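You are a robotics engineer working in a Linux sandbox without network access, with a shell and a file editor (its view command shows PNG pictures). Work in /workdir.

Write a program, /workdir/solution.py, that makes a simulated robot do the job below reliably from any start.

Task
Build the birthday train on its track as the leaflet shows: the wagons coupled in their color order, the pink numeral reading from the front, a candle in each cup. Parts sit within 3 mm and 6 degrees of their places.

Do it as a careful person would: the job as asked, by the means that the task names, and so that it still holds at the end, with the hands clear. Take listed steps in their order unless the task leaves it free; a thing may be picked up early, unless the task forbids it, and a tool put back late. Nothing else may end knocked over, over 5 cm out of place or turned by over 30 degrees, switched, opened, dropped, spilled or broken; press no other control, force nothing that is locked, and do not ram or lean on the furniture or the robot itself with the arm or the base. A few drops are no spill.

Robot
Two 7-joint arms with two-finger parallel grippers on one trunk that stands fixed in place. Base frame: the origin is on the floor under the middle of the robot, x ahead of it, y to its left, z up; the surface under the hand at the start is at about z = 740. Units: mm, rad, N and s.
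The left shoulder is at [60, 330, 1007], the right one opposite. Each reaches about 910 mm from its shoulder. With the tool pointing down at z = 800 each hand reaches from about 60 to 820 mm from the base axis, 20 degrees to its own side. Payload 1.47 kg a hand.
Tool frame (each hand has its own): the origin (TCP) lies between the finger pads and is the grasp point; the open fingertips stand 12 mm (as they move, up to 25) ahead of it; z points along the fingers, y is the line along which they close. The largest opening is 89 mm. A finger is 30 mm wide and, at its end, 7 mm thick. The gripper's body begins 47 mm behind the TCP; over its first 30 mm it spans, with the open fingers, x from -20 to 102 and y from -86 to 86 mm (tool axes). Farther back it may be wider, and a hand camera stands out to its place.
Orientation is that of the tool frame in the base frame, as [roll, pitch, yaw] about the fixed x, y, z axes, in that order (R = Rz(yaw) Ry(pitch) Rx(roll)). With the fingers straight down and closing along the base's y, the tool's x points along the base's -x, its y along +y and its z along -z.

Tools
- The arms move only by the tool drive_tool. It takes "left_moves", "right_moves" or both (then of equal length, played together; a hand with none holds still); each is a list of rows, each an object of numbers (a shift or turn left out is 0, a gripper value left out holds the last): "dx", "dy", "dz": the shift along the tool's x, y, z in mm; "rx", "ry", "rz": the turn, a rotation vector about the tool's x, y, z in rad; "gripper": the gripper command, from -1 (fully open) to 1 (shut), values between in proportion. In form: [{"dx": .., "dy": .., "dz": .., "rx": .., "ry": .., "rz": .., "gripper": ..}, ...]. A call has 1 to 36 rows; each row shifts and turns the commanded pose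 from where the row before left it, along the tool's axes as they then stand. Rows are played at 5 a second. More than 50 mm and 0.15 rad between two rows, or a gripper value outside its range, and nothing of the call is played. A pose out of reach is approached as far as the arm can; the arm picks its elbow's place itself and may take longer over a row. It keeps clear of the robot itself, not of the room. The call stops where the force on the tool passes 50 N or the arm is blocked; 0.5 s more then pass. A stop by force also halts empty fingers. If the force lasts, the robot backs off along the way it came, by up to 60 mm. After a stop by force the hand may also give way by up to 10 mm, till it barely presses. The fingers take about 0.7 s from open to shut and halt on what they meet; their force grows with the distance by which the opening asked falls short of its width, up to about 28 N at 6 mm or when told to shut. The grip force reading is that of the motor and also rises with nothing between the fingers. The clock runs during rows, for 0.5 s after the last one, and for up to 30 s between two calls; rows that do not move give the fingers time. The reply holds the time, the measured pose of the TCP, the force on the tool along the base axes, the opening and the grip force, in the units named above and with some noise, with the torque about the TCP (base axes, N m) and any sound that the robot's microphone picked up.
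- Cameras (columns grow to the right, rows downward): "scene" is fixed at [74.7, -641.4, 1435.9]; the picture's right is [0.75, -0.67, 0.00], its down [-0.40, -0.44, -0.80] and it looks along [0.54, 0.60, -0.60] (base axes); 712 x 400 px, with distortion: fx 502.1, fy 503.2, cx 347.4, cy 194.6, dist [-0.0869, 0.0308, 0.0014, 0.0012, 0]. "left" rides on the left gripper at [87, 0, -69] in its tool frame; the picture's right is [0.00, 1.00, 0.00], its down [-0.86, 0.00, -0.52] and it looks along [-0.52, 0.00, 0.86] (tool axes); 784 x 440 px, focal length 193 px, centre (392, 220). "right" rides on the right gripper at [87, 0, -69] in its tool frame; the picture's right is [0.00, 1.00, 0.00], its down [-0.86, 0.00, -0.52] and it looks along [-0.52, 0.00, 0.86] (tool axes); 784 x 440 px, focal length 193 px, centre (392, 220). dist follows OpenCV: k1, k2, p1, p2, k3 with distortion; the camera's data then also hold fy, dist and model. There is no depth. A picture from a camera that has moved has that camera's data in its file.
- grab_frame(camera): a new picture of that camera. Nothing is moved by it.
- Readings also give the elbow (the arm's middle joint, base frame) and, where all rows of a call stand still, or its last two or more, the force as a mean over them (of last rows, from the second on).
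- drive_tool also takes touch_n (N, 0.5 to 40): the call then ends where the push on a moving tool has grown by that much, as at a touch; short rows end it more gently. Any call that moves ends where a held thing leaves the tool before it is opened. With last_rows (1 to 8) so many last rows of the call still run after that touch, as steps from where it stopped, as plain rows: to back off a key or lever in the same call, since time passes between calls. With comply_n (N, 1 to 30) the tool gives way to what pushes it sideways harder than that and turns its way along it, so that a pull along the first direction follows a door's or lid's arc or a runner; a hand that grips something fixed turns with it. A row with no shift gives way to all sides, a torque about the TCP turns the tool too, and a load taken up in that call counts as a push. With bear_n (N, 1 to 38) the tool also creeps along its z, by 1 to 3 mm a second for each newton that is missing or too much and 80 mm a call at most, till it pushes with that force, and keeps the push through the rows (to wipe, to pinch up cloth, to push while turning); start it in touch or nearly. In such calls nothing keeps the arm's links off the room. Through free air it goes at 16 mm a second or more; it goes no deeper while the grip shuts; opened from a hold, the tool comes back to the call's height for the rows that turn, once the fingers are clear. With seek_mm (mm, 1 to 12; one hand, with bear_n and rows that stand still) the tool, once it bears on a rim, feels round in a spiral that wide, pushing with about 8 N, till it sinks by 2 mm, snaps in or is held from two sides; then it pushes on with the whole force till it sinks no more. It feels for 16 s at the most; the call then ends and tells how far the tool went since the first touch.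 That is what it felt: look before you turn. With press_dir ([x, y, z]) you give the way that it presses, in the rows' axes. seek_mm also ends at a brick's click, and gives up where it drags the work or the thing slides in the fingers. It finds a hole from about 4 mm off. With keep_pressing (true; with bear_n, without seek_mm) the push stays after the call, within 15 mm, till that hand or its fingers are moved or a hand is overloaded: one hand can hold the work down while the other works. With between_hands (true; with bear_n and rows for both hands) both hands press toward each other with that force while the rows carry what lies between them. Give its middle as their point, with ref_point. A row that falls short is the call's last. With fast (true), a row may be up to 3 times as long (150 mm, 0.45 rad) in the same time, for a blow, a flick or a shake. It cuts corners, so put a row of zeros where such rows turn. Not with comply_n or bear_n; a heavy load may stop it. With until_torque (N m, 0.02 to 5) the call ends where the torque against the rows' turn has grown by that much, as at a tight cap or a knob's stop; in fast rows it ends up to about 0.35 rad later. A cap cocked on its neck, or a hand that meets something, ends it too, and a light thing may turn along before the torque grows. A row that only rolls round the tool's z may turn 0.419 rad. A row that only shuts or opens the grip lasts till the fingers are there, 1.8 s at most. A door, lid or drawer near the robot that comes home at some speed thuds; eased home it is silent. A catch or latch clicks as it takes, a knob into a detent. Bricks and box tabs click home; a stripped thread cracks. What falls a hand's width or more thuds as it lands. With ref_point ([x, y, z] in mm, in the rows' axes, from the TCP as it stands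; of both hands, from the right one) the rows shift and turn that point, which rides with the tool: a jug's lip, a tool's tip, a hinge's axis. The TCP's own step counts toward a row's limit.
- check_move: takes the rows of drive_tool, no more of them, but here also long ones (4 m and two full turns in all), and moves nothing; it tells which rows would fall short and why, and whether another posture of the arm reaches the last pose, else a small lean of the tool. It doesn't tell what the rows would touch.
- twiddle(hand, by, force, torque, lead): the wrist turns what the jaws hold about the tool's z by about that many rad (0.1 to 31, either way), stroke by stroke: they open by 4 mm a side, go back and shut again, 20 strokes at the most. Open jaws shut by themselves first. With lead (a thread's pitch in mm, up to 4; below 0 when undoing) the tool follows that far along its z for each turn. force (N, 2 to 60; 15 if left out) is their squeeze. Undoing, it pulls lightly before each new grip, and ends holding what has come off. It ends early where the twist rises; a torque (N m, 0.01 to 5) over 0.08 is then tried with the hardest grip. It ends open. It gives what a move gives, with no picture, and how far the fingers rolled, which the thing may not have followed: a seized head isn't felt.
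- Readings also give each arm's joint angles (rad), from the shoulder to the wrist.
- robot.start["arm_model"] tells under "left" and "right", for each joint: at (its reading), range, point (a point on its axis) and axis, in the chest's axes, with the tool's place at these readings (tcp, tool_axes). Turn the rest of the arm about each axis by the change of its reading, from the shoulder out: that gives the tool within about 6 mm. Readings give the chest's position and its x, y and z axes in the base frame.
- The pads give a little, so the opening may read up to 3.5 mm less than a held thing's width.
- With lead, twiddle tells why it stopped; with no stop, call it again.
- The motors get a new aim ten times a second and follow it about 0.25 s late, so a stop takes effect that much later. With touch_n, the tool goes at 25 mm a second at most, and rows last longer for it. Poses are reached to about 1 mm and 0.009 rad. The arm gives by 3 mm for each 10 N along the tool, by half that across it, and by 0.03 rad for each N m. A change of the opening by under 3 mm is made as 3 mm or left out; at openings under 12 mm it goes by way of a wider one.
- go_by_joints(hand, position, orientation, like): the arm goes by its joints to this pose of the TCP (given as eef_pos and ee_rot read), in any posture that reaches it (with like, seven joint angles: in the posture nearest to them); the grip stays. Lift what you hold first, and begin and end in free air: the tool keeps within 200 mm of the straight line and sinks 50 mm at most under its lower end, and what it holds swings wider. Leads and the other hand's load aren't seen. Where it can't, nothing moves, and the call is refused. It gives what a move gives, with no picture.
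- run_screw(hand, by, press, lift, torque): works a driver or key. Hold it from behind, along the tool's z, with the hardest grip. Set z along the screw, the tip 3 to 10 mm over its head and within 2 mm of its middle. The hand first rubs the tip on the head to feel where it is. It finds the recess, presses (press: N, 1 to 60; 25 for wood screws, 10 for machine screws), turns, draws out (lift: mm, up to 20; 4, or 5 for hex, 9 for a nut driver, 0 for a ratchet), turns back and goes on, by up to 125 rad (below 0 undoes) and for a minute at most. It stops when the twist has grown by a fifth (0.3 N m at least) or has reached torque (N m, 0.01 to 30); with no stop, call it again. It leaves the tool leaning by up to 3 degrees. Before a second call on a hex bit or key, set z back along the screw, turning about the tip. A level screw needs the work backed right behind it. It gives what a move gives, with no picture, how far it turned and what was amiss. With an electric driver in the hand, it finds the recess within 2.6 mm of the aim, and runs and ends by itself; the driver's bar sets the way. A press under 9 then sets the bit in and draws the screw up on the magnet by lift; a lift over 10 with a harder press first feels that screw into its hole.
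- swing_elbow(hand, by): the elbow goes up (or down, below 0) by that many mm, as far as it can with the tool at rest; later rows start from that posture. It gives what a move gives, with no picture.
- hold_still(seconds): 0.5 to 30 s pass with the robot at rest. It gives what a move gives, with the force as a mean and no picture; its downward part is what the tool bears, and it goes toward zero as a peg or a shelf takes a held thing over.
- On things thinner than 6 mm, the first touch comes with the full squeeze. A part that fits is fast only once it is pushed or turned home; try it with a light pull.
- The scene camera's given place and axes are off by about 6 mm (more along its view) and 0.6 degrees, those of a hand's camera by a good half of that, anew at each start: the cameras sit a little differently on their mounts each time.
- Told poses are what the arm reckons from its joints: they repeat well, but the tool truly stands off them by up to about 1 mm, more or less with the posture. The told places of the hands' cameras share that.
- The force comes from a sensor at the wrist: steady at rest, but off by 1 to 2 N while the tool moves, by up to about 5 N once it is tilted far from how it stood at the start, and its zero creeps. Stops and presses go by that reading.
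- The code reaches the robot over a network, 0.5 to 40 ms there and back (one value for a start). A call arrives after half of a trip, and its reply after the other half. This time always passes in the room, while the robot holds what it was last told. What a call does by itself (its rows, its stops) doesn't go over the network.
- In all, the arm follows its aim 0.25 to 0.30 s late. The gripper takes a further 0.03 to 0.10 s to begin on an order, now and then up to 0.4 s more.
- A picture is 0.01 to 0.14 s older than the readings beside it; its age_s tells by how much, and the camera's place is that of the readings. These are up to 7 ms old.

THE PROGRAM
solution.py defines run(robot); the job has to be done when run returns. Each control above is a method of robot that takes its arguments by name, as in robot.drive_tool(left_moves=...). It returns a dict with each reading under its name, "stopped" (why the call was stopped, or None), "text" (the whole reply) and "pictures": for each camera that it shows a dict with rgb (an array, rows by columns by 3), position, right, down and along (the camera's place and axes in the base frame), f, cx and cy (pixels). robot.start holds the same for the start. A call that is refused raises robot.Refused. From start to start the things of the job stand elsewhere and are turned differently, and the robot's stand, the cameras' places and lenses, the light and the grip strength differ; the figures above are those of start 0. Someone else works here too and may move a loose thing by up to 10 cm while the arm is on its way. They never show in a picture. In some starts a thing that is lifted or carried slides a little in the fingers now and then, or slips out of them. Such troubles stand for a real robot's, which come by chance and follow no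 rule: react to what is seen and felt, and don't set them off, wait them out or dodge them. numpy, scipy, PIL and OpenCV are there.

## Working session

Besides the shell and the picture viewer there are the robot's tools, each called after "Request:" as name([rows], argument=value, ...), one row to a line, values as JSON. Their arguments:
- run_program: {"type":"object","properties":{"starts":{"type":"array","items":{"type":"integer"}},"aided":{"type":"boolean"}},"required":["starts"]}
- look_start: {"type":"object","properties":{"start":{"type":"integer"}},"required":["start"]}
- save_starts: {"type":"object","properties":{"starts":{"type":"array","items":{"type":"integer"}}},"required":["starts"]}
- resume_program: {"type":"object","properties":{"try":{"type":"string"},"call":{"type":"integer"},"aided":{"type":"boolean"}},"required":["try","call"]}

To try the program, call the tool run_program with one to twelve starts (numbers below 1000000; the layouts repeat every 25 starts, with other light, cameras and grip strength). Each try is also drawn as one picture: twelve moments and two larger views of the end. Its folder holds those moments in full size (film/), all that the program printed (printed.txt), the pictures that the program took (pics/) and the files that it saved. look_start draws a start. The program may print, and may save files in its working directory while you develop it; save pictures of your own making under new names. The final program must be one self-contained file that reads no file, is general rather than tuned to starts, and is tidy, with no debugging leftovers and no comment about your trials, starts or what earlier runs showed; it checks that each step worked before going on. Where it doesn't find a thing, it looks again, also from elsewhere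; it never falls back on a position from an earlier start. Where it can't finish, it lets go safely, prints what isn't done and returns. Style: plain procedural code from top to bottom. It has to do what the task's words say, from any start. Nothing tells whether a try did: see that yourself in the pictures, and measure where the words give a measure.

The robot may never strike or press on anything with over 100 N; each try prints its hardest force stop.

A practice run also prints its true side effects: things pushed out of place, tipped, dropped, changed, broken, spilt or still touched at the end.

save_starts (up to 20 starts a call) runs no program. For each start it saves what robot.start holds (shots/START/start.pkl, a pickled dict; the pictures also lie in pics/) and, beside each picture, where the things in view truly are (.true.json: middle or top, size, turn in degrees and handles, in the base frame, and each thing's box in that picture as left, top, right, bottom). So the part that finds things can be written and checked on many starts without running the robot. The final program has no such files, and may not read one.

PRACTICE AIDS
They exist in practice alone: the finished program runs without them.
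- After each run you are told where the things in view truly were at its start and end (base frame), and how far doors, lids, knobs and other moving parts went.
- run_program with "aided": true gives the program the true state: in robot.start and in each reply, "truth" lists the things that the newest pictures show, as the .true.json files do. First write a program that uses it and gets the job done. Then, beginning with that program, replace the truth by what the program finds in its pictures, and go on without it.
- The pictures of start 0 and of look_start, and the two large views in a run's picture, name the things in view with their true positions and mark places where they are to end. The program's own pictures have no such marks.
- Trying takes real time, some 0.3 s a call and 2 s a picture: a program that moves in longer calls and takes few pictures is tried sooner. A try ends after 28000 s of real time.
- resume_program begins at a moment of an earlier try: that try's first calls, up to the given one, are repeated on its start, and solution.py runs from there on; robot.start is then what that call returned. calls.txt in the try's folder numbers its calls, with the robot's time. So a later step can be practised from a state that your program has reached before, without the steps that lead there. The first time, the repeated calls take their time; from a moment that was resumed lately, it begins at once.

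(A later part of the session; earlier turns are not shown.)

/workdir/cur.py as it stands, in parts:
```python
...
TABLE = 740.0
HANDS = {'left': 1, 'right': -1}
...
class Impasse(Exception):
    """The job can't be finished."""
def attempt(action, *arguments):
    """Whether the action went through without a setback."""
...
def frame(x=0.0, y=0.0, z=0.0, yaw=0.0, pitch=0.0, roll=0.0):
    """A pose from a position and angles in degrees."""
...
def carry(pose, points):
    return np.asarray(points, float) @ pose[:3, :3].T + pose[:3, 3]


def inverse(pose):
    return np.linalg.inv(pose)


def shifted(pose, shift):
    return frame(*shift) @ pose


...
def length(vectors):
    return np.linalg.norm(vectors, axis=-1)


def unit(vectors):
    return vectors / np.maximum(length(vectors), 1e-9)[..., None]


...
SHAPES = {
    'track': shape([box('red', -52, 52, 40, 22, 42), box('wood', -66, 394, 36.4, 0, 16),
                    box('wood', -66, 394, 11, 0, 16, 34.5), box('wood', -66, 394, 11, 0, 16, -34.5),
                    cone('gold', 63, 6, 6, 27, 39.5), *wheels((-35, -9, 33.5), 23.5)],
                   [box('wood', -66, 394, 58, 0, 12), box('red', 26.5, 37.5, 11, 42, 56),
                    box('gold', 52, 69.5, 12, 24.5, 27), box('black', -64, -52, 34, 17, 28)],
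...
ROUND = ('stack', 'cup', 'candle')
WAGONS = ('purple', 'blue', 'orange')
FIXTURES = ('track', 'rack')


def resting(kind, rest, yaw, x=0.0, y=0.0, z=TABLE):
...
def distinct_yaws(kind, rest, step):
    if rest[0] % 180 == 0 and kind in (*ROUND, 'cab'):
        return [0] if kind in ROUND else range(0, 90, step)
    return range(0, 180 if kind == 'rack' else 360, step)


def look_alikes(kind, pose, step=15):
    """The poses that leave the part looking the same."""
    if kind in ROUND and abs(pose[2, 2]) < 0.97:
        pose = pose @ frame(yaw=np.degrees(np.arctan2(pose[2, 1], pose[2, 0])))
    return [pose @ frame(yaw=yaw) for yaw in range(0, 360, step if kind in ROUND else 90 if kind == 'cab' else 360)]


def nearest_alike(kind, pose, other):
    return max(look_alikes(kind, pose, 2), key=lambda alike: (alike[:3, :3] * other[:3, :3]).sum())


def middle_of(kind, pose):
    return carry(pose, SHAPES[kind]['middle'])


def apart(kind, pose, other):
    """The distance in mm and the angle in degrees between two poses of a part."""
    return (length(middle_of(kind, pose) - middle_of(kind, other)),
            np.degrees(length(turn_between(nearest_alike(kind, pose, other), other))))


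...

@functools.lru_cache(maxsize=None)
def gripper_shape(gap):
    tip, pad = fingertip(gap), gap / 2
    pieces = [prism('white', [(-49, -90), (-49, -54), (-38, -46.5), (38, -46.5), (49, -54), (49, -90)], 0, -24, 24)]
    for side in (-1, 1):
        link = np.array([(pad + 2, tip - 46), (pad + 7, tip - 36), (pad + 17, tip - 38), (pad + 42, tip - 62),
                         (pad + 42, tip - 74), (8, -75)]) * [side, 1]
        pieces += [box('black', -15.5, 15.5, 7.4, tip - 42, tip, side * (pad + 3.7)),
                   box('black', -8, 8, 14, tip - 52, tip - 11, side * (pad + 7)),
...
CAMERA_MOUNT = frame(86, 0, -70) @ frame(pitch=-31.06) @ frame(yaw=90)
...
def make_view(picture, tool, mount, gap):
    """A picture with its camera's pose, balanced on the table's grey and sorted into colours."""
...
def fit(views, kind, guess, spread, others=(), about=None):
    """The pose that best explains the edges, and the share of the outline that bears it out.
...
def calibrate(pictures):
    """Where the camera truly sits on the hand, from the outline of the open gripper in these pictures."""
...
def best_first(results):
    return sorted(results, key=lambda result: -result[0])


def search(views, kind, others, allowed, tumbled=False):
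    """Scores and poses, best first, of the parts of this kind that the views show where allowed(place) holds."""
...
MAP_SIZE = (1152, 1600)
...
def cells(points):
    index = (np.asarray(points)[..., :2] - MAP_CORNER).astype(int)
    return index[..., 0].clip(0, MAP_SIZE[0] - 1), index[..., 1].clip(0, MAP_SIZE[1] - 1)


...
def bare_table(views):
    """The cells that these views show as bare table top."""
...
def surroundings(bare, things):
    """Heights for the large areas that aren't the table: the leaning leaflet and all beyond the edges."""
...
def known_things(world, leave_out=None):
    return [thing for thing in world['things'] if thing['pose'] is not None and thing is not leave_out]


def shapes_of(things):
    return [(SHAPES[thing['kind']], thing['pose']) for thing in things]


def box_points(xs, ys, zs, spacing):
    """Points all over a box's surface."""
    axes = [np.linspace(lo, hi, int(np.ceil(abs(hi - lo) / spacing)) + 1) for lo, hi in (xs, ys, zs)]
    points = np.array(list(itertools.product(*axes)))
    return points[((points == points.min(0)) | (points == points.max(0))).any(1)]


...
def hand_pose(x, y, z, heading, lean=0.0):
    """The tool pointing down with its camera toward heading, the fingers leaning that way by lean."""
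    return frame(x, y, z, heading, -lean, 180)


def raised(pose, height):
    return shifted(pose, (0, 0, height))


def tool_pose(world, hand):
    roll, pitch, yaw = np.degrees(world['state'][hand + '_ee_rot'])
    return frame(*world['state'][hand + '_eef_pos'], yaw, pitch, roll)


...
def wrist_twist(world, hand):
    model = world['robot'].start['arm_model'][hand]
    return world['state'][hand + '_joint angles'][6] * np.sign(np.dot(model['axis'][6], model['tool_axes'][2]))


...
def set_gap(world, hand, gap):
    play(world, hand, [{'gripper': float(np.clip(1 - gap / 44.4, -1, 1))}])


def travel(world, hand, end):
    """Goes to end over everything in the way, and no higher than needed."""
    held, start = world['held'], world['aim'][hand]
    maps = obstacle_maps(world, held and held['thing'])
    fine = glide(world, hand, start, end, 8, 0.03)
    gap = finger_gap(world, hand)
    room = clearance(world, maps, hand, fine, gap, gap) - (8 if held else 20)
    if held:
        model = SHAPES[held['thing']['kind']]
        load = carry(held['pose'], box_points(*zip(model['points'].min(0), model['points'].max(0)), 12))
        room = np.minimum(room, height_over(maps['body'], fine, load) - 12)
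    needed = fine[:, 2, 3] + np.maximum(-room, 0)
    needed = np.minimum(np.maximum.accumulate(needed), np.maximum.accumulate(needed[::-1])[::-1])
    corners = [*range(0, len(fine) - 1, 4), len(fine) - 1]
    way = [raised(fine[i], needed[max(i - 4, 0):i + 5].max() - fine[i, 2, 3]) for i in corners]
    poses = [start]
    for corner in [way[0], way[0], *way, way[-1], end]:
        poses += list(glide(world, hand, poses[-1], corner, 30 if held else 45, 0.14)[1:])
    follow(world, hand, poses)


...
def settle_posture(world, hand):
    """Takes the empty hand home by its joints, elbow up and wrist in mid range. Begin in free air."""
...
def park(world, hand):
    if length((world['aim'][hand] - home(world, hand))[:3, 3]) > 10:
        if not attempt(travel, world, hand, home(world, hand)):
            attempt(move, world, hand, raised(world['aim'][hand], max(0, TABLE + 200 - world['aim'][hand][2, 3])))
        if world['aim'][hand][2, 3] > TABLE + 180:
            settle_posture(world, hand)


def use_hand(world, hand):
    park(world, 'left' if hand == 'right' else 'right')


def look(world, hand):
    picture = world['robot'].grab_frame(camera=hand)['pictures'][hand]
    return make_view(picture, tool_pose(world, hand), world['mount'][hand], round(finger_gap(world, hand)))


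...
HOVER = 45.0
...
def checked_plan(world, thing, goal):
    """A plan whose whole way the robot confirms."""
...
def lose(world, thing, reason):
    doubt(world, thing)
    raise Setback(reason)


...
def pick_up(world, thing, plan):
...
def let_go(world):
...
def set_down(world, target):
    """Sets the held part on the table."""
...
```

```bash
cd /workdir && cp -r src /tmp/src_017 && cd src && git mv -k x y 2>/dev/null; mv h_find.py i_find.py && mv i_handle.py j_handle.py && mv j_task.py k_task.py && cat > h_steps.py <<'E'


# ---------------------------------------------------------------- the leaflet's steps

LOOSE = ['purple', 'blue', 'orange', 'boiler', 'cab', 'numeral', 'stack'] + ['cup'] * 4
CANDLE_SEATS = [frame(x, 0, 6) for x in (-75, -25, 25, 75)]


def leaflet():
    """Each step: the part, its place, and the earlier step whose part takes it (None for the track and chassis)."""
    steps = []

    def add(name, kind, on, x, z):
        steps.append(dict(name=name, kind=kind, on=on, offset=frame(x, 0, z), tries=0))
        return steps[-1]

    boiler = add('boiler', 'boiler', None, -19.6, 33.7)
    add('cab', 'cab', None, 32, 42)
    add('smoke stack', 'stack', boiler, -15.7, 42.7)
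    wagons = [add(f'{kind} wagon', kind, None, 114 + 102 * i, 12) for i, kind in enumerate(WAGONS)]
    add('numeral', 'numeral', wagons[0], 0, 22)
    cups = [add(f'cup {i + 1}', 'cup', wagon_step, x, 22)
            for i, (wagon_step, x) in enumerate(itertools.product(wagons[1:], (-22, 22)))]
    for i, cup in enumerate(cups):
        add(f'candle {i + 1}', 'candle', cup, 0, 5)
    return steps


def new_thing(kind):
    """lead is where to look if its pose is in doubt, step the step that placed it, parent what it sits on."""
    return dict(kind=kind, pose=None, lead=None, step=None, parent=None)


def things_of(world, kind):
    return [thing for thing in world['things'] if thing['kind'] == kind]


def part_of(world, step):
    """The thing that this step has put in place, if any."""
    return next((thing for thing in world['things'] if thing['step'] is step), None)


def base_of(world, step):
    return things_of(world, 'track')[0] if step['on'] is None else part_of(world, step['on'])


def support_of(world, step):
    """The thing whose hole, peg or pin takes this step's part; None while that isn't in place itself."""
    if step['kind'] in WAGONS[1:]:
        ahead = things_of(world, WAGONS[WAGONS.index(step['kind']) - 1])[0]
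        return ahead if ahead['step'] else None
    return base_of(world, step)


def place_of(world, step):
    """Where the step's part belongs; a wagon hangs on the one ahead."""
    base, support = base_of(world, step)['pose'], support_of(world, step)
    place = frame(*carry(base, step['offset'][:3, 3]), np.degrees(np.arctan2(base[1, 0], base[0, 0])))
    if step['kind'] in WAGONS[1:] and support:
        miss = (carry(support['pose'], (51, 0, 0)) - carry(place, (-51, 0, 0))) * [1, 1, 0]
        place = shifted(place, 0.6 * miss)
    return place


def is_at(kind, pose, place):
    distance, angle = apart(kind, pose, place)
    return distance < 2.8 and angle < 5.5


def open_steps(world):
    return [step for step in world['steps'] if not part_of(world, step)]


def ready_steps(world, kind):
    """The open steps that could take a part of this kind now."""
    return [step for step in open_steps(world) if step['kind'] == kind and support_of(world, step)]
E
cat > i_find.py <<'E'


# ---------------------------------------------------------------- keeping track of the things

# Survey poses for the left hand, as x, y, heading and lean; the right hand mirrors them.
SURVEYS = [[(380, 390, 0, 5), (600, 390, 0, 20), (600, 130, 0, 20), (380, 130, 0, 5)],
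           [(300, 430, 90, 25), (560, 430, 90, 25), (600, 200, 70, 10), (560, -20, -90, 10), (290, 60, -90, 15)]]
# Search scores that settle it or leave it possible.
SURE, POSSIBLE = 0.7, 0.45
# The share of an outline that confirms a pose, and the one that shows a part to be in its seat.
CONFIRMED, SEATED = 0.4, 0.55
SEAT_SPREAD = (1.5, 1.5, 0.7, 2, 2, 2)


def relocate(world, thing, pose):
    """Gives a thing a new pose, and moves along what sits on it."""
    for child in known_things(world):
        if child['parent'] is thing:
            relocate(world, child, pose @ inverse(thing['pose']) @ child['pose'])
    thing['pose'] = pose


def doubt(world, thing):
    """Notes that a part, and what sits on it, has to be looked for again."""
    for child in known_things(world):
        if child['parent'] is thing:
            doubt(world, child)
    thing.update(lead=middle_of(thing['kind'], thing['pose']), parent=None, step=None)


def usual_spread(thing, views):
    """How far a thing's pose may be off. Only the engine shows how the track stands lengthwise."""
    if thing['kind'] == 'track':
        engine = carry(thing['pose'], (40, 0, 0))
        lengthwise = 2.0 if any(length((view['tool'][:3, 3] - engine)[:2]) < 110 for view in views) else 0.05
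        return lengthwise, 2.0, 0.7, 0.05, 0.05, 0.4
    if thing['parent'] is None:
        return 2.0, 2.0, 0.7, 0.05, 0.05, 1.2
    play_room = 1.5 if thing['kind'] in WAGONS else 0.7
    return play_room, play_room, 0.3, 0.05, 0.05, 1.2


def refresh(world, thing, views, spread=None):
    """Fits a thing, after what it sits on, to new views. Tells how well they confirm it, or 0 if they don't."""
    if thing['parent'] is not None:
        refresh(world, thing['parent'], views)
    kind, held = thing['kind'], world['held']
    others = shapes_of(known_things(world, thing))
    if held:
        others.append((SHAPES[held['thing']['kind']], views[-1]['tool'] @ held['pose']))
    pose, quality = fit(views, kind, thing['pose'], spread or usual_spread(thing, views), others,
                        thing['pose'] if kind == 'track' else None)
    if quality < CONFIRMED:
        return 0.0
    relocate(world, thing, nearest_alike(kind, pose, thing['pose']))
    return quality


def survey_pictures(world, hand, stations):
    use_hand(world, hand)
    set_gap(world, hand, 89)
    taken = []
    for x, y, heading, lean in stations:
        if attempt(travel, world, hand, hand_pose(x, y * HANDS[hand], TABLE + 260, heading * HANDS[hand], lean)):
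            taken.append((world['robot'].grab_frame(camera=hand)['pictures'][hand], tool_pose(world, hand)))
    return taken


def survey(world, stations):
    """Views of the whole table from both hands. The first ones also calibrate the cameras."""
    views = []
    for hand in reversed(HANDS):
        taken = survey_pictures(world, hand, stations)
        if taken and world['mount_quality'][hand] < 0.8:
            mount, quality = calibrate([picture for picture, _ in taken])
            if quality > world['mount_quality'][hand]:
                world['mount'][hand], world['mount_quality'][hand] = mount, quality
        views += [make_view(picture, tool, world['mount'][hand], 89) for picture, tool in taken]
    world['bare'] |= bare_table(views)
    world['surroundings'] = surroundings(world['bare'], known_things(world))
    return views


def search_table(world, views, kind, others, tumbled=False, near=None):
    def allowed(place):
        on_table = place[0] > 150 and world['surroundings'][cells(place)] < 110
        return on_table and (near is None or length((place - near)[:2]) < 260)

    return search(views, kind, shapes_of(others), allowed, tumbled)


def find_fixture(world, thing, views):
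    """Confirms the track or the rack where it was, or else searches the views for it."""
    kind, known = thing['kind'], thing['pose'] is not None
    if known and refresh(world, thing, views):
        return
    found = search_table(world, views, kind, [other for other in known_things(world, thing) if not other['parent']])
    if not found or found[0][0] < (SEATED if known else POSSIBLE):
        return
    if known:
        return relocate(world, thing, nearest_alike(kind, found[0][1], thing['pose']))
    thing['pose'] = found[0][1]
    for candle, seat in zip(things_of(world, 'candle'), CANDLE_SEATS * (kind == 'rack')):
        if candle['pose'] is None:
            candle.update(pose=thing['pose'] @ seat, parent=thing)


def take_stock(world, stations, leave_out=None):
    """Surveys the table for the track, the rack and all missing parts. Returns the views that it took."""
    views = survey(world, stations)
    for kind in FIXTURES:
        find_fixture(world, things_of(world, kind)[0], views)
    for kind in dict.fromkeys([*LOOSE, 'candle']):
        missing = [thing for thing in things_of(world, kind) if thing['pose'] is None and thing is not leave_out]
        for thing, (score, pose) in zip(missing, missing and search_table(world, views, kind, known_things(world))):
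            if score > POSSIBLE:
                thing.update(pose=pose, lead=None if score > SURE and pose[2, 2] > 0.999 else middle_of(kind, pose))
    world['surroundings'] = surroundings(world['bare'], known_things(world))
    return views


def look_around(world, place):
    """Views of a place from three sides, with the hand that is nearer."""
    hand = min(HANDS, key=lambda name: length(world['shoulder'][name] - place))
    use_hand(world, hand)
    set_gap(world, hand, 89)
    outward = place[:2] - world['shoulder'][hand][:2]
    spot = world['shoulder'][hand][:2] + unit(outward) * np.clip(length(outward), 300, 640)
    bearing = np.degrees(np.arctan2(outward[1], outward[0]))
    turns = (110, 0, -110) if wrist_twist(world, hand) < 0 else (-110, 0, 110)
    return [look(world, hand) for turn in turns
            if attempt(travel, world, hand, hand_pose(*spot, TABLE + 160, bearing + turn, 12))]


def neighbours(world, place, reach):
    """The known things that come within reach of a place, seen from above."""
    return [thing for thing in known_things(world)
            if length((carry(thing['pose'], box_round(thing['kind'])) - place)[:, :2]).min() < reach]


def free_seats(world, kind):
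    """The poses in which a part of this kind could still sit on the train or in the rack."""
    seats = [place_of(world, step) for step in ready_steps(world, kind)]
    rack = things_of(world, 'rack')[0]
    if kind == 'candle' and rack['pose'] is not None:
        seats += [rack['pose'] @ seat for seat in CANDLE_SEATS]
    taken = [thing['pose'] for thing in known_things(world) if thing['kind'] == kind]
    return [seat for seat in seats if all(length((seat - pose)[:3, 3]) > 8 for pose in taken)]


def look_closely(world, kind, place, follow_up=True):
    """The score and pose of the best match for a lost part round a place, and the views that show it."""
    views = look_around(world, place)
    for thing in neighbours(world, place, 100):
        if thing['kind'] in FIXTURES:
            find_fixture(world, thing, views)
    for thing in neighbours(world, place, 200):
        if thing['kind'] not in FIXTURES:
            refresh(world, thing, views)
    others = known_things(world)
    seated = [fit(views, kind, seat, SEAT_SPREAD, shapes_of(others)) for seat in free_seats(world, kind)
              if length((middle_of(kind, seat) - place)[:2]) < 150]
    found = [(quality + 0.15, pose) for pose, quality in seated if quality > SEATED]
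    for tumbled in (False, True):
        if all(score < 0.82 for score, _ in found):
            found += search_table(world, views, kind, others, tumbled, place)
    score, pose = best_first([*found, (0.0, None)])[0]
    if follow_up and pose is not None and length((middle_of(kind, pose) - place)[:2]) > 110:
        return best_first([(score - 0.1, pose, views), look_closely(world, kind, middle_of(kind, pose), False)])[0]
    return score, pose, views


def find_again(world, thing):
    """Looks closely where a part was last. If that doesn't settle it, surveys the table for more leads."""
    kind, leads = thing['kind'], [] if thing['lead'] is None else [thing['lead']]
    thing.update(pose=None, lead=None)
    best = (0.0, None, [])
    for stations in [None, *SURVEYS]:
        if stations:
            views = take_stock(world, stations, thing)
            leads = [middle_of(kind, pose) for _, pose in search_table(world, views, kind, known_things(world))]
        for lead in leads[:3]:
            if best[0] < SURE:
                best = best_first([best, look_closely(world, kind, lead)])[0]
        if best[0] > (POSSIBLE if stations else SURE):
            break
    else:
        raise Impasse(f'the {kind} part is nowhere to be seen')
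    _, thing['pose'], views = best
    for other in neighbours(world, middle_of(kind, thing['pose']), 120):
        if other is not thing and other['kind'] not in FIXTURES and not refresh(world, other, views):
            doubt(world, other)
    for step in ready_steps(world, kind):
        if is_at(kind, thing['pose'], place_of(world, step)):
            thing.update(step=step, parent=base_of(world, step))
E
cat > k_task.py <<'E'


# ---------------------------------------------------------------- the job

def sits_right(world, thing, views):
    """Whether the views show the part in its place."""
    kind, step = thing['kind'], thing['step']
    relocate(world, thing, nearest_alike(kind, place_of(world, step), thing['pose']))
    return refresh(world, thing, views, SEAT_SPREAD) > SEATED and is_at(kind, thing['pose'], place_of(world, step))


def check_train(world):
    """Looks along the whole train, and reopens the steps whose parts aren't in their places."""
    track = things_of(world, 'track')[0]
    for x, kinds in ((50, ('boiler', 'cab', 'stack', 'purple', 'numeral')), (267, ('blue', 'orange', 'cup', 'candle'))):
        views = look_around(world, carry(track['pose'], (x, 0, 40)))
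        if not refresh(world, track, views):
            take_stock(world, SURVEYS[0])
            views = look_around(world, carry(track['pose'], (x, 0, 40)))
        for step in world['steps']:
            thing = part_of(world, step)
            if thing and step['kind'] in kinds and not sits_right(world, thing, views):
                print(f"{step['name']}: it may have left its place")
                doubt(world, thing)
    world['train_in_doubt'] = False


def choose_part(world, step):
    """A part for the step: a missing one first, then one from the table, then one from the rack; the nearest."""
    def order(thing):
        place = thing['lead'] if thing['pose'] is None else thing['pose'][:3, 3]
        return (thing['pose'] is not None and thing['lead'] is None, thing['parent'] is not None,
                0 if place is None else length(place - place_of(world, step)[:3, 3]))

    return min((thing for thing in things_of(world, step['kind']) if thing['step'] is None), key=order)


def work_on(world, step):
    """One leg of a step: finds the part, or takes it to its place or to where it can be gripped better."""
    thing = choose_part(world, step)
    if thing['pose'] is None or thing['lead'] is not None:
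        return find_again(world, thing)
    plan = checked_plan(world, thing, place_of(world, step))
    pick_up(world, thing, plan)
    if not plan['final']:
        return set_down(world, plan['target'])
    seat(world, step, plan['target'])
    let_go(world)
    thing.update(step=step, parent=base_of(world, step))
    world['banned'] = []
    if not sits_right(world, thing, [look(world, plan['hand'])]):
        lose(world, thing, 'it may not sit right')


def recover(world):
    """Gets both hands empty and up after a setback."""
    for _ in range(3):
        if world['held']:
            attempt(put_away, world)
    if world['held']:
        attempt(put_down_here, world)
    for hand in HANDS:
        if world['aim'][hand][2, 3] < TABLE + 150:
            attempt(move, world, hand, raised(world['aim'][hand], HOVER), 12)


def build(world):
    """Works on the first open step until none is left."""
    while open_steps(world):
        step = open_steps(world)[0]
        step['tries'] += 1
        if step['tries'] > 24:
            raise Impasse(f"too many setbacks with the {step['name']}")
        try:
            if world['train_in_doubt']:
                check_train(world)
            else:
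                work_on(world, step)
        except Setback as setback:
            print(f"{step['name']}: {setback}")
            recover(world)


def new_world(robot):
    chest = np.array(robot.start['chest position'])
    world = dict(robot=robot, state=robot.start, steps=leaflet(), held=None, banned=[], train_in_doubt=False,
                 things=[new_thing(kind) for kind in [*FIXTURES, *LOOSE] + ['candle'] * 4],
                 shoulder={hand: chest + robot.start['arm_model'][hand]['point'][1] for hand in HANDS},
                 mount=dict.fromkeys(HANDS, CAMERA_MOUNT), mount_quality=dict.fromkeys(HANDS, 0.0),
                 bare=np.zeros(MAP_SIZE, np.uint8), surroundings=np.zeros(MAP_SIZE, np.uint8))
    world['aim'] = {hand: tool_pose(world, hand) for hand in HANDS}
    return world


def begin(world):
    """Brings the arms into a known posture and finds the things."""
    for hand in [hand for hand in HANDS if not settle_posture(world, hand)]:
        park(world, hand)
    for stations in SURVEYS:
        if any(thing['pose'] is None for thing in world['things']):
            take_stock(world, stations)
    if things_of(world, 'track')[0]['pose'] is None:
        raise Impasse('the track is nowhere to be seen')


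def run(robot):
    world = new_world(robot)
    try:
        begin(world)
        build(world)
        for _ in range(2):
            check_train(world)
            if not open_steps(world):
                break
            build(world)
    except (Impasse, Setback, robot.Refused) as trouble:
        print('Giving up:', trouble)
        recover(world)
    park(world, 'left')
    attempt(travel, world, 'right', hand_pose(420, -80, TABLE + 300, 0, 30))
    undone = [step['name'] for step in open_steps(world)]
    print('Not done: ' + ', '.join(undone) if undone else 'The train is built.')
E
cd .. && python3 - <<'E'
def sub(p,a,b):
    s=open(p).read(); assert a in s,(p,a); open(p,'w').write(s.replace(a,b))
sub('src/a_shapes.py',"FIXTURES = ('track', 'rack')\n","FIXTURES = ('track', 'rack')\nSYMMETRY = {'cab': 90, 'rack': 180}\n")
sub('src/a_shapes.py',"""    if rest[0] % 180 == 0 and kind in (*ROUND, 'cab'):
        return [0] if kind in ROUND else range(0, 90, step)
    return range(0, 180 if kind == 'rack' else 360, step)
""","""    if rest[0] % 180:
        return range(0, 360, step)
    return [0] if kind in ROUND else range(0, SYMMETRY.get(kind, 360), step)
""")
sub('src/a_shapes.py',"step if kind in ROUND else 90 if kind == 'cab' else 360)]","step if kind in ROUND else SYMMETRY.get(kind, 360))]")
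sub('src/e_room.py',"""@functools.lru_cache(maxsize=None)
def hand_points""","""@functools.lru_cache(maxsize=None)
def box_round(kind):
    points = SHAPES[kind]['points']
    return box_points(*zip(points.min(0), points.max(0)), 12)


@functools.lru_cache(maxsize=None)
def hand_points""")
sub('src/f_motion.py',"""        model = SHAPES[held['thing']['kind']]
        load = carry(held['pose'], box_points(*zip(model['points'].min(0), model['points'].max(0)), 12))
""","""        load = carry(held['pose'], box_round(held['thing']['kind']))
""")
E
./mk.sh && python3 -m pyflakes cur.py 2>/dev/null; cat t_rest.py
```

```text
1737 solution.py
import sys
from replay import *
import types
def fake_world(run):
    st=pickle.load(open('shots/0/start.pkl','rb')); robot=types.SimpleNamespace(start=st)
    world=new_world(robot); F=load_fits(run)
    views=[load_view(run,i) for i in range(8)]
    for f in F[:10]:
        for thing,(s,p) in zip(things_of(world,f['kind']),f['result']): thing['pose']=p
    rack=world['things'][1]
    for c,s in zip(things_of(world,'candle'),CANDLE_SEATS): c.update(pose=rack['pose']@s,parent=rack)
    world['bare']=bare_table(views); world['surroundings']=surroundings(world['bare'],known_things(world))
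    for h in HANDS: world['aim'][h]=home(world,h)
    return world
def advance(world,steps,upto):
    for step in steps:
        if step['kind']==upto: return step
        t=[t for t in things_of(world,step['kind']) if t['step'] is None][0]
        t.update(pose=place_of(world,step),step=step,parent=base_of(world,step))
if __name__=='__main__':
  rng=np.random.default_rng(1)
  for kind in sys.argv[1:]:
    world=fake_world('015_start0'); steps=leaflet(); step=advance(world,steps,kind); thing=things_of(world,kind)[0]; thing['parent']=None
    print(kind,len(grasps(kind)[0]))
    for rest in RESTS[kind][2:]:
        out=[]; t0=time.time()
        for n in range(8):
            thing['pose']=None; maps=obstacle_maps(world)
            while True:
                p=resting(kind,rest,rng.uniform(0,360),rng.uniform(300,800),rng.uniform(-520,520))
                pts=carry(p,box_points(*zip(SHAPES[kind]['points'].min(0),SHAPES[kind]['points'].max(0)),5))
                if maps['fingers'][cells(pts)].max()==0: break
            thing['pose']=p; legs=[]
            try:
                for _ in range(6):
                    plan=plan_transfer(world,thing,place_of(world,step)); T=thing['pose']@plan['approach']; G=plan['target']@plan['grasp']
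                    legs.append('%s%.0f:%.0f>%.0f'%(plan['hand'][0],plan['width'],np.degrees(np.arccos(-T[2,2])),np.degrees(np.arccos(min(1,-G[2,2])))))
                    if plan['final']: break
                    thing['pose']=plan['target']
                    if kind in ROUND and plan['target'][2,2]<-0.1: thing['pose']=resting(kind,RESTS[kind][1],rng.uniform(0,360),*plan['target'][:2,3])
                out.append(','.join(legs))
            except Setback: out.append('FAIL(%.0f %.0f)'%tuple(p[:2,3])+','.join(legs))
        print('  ',rest,' | '.join(out),'[%.0fs]'%(time.time()-t0),flush=True)
```

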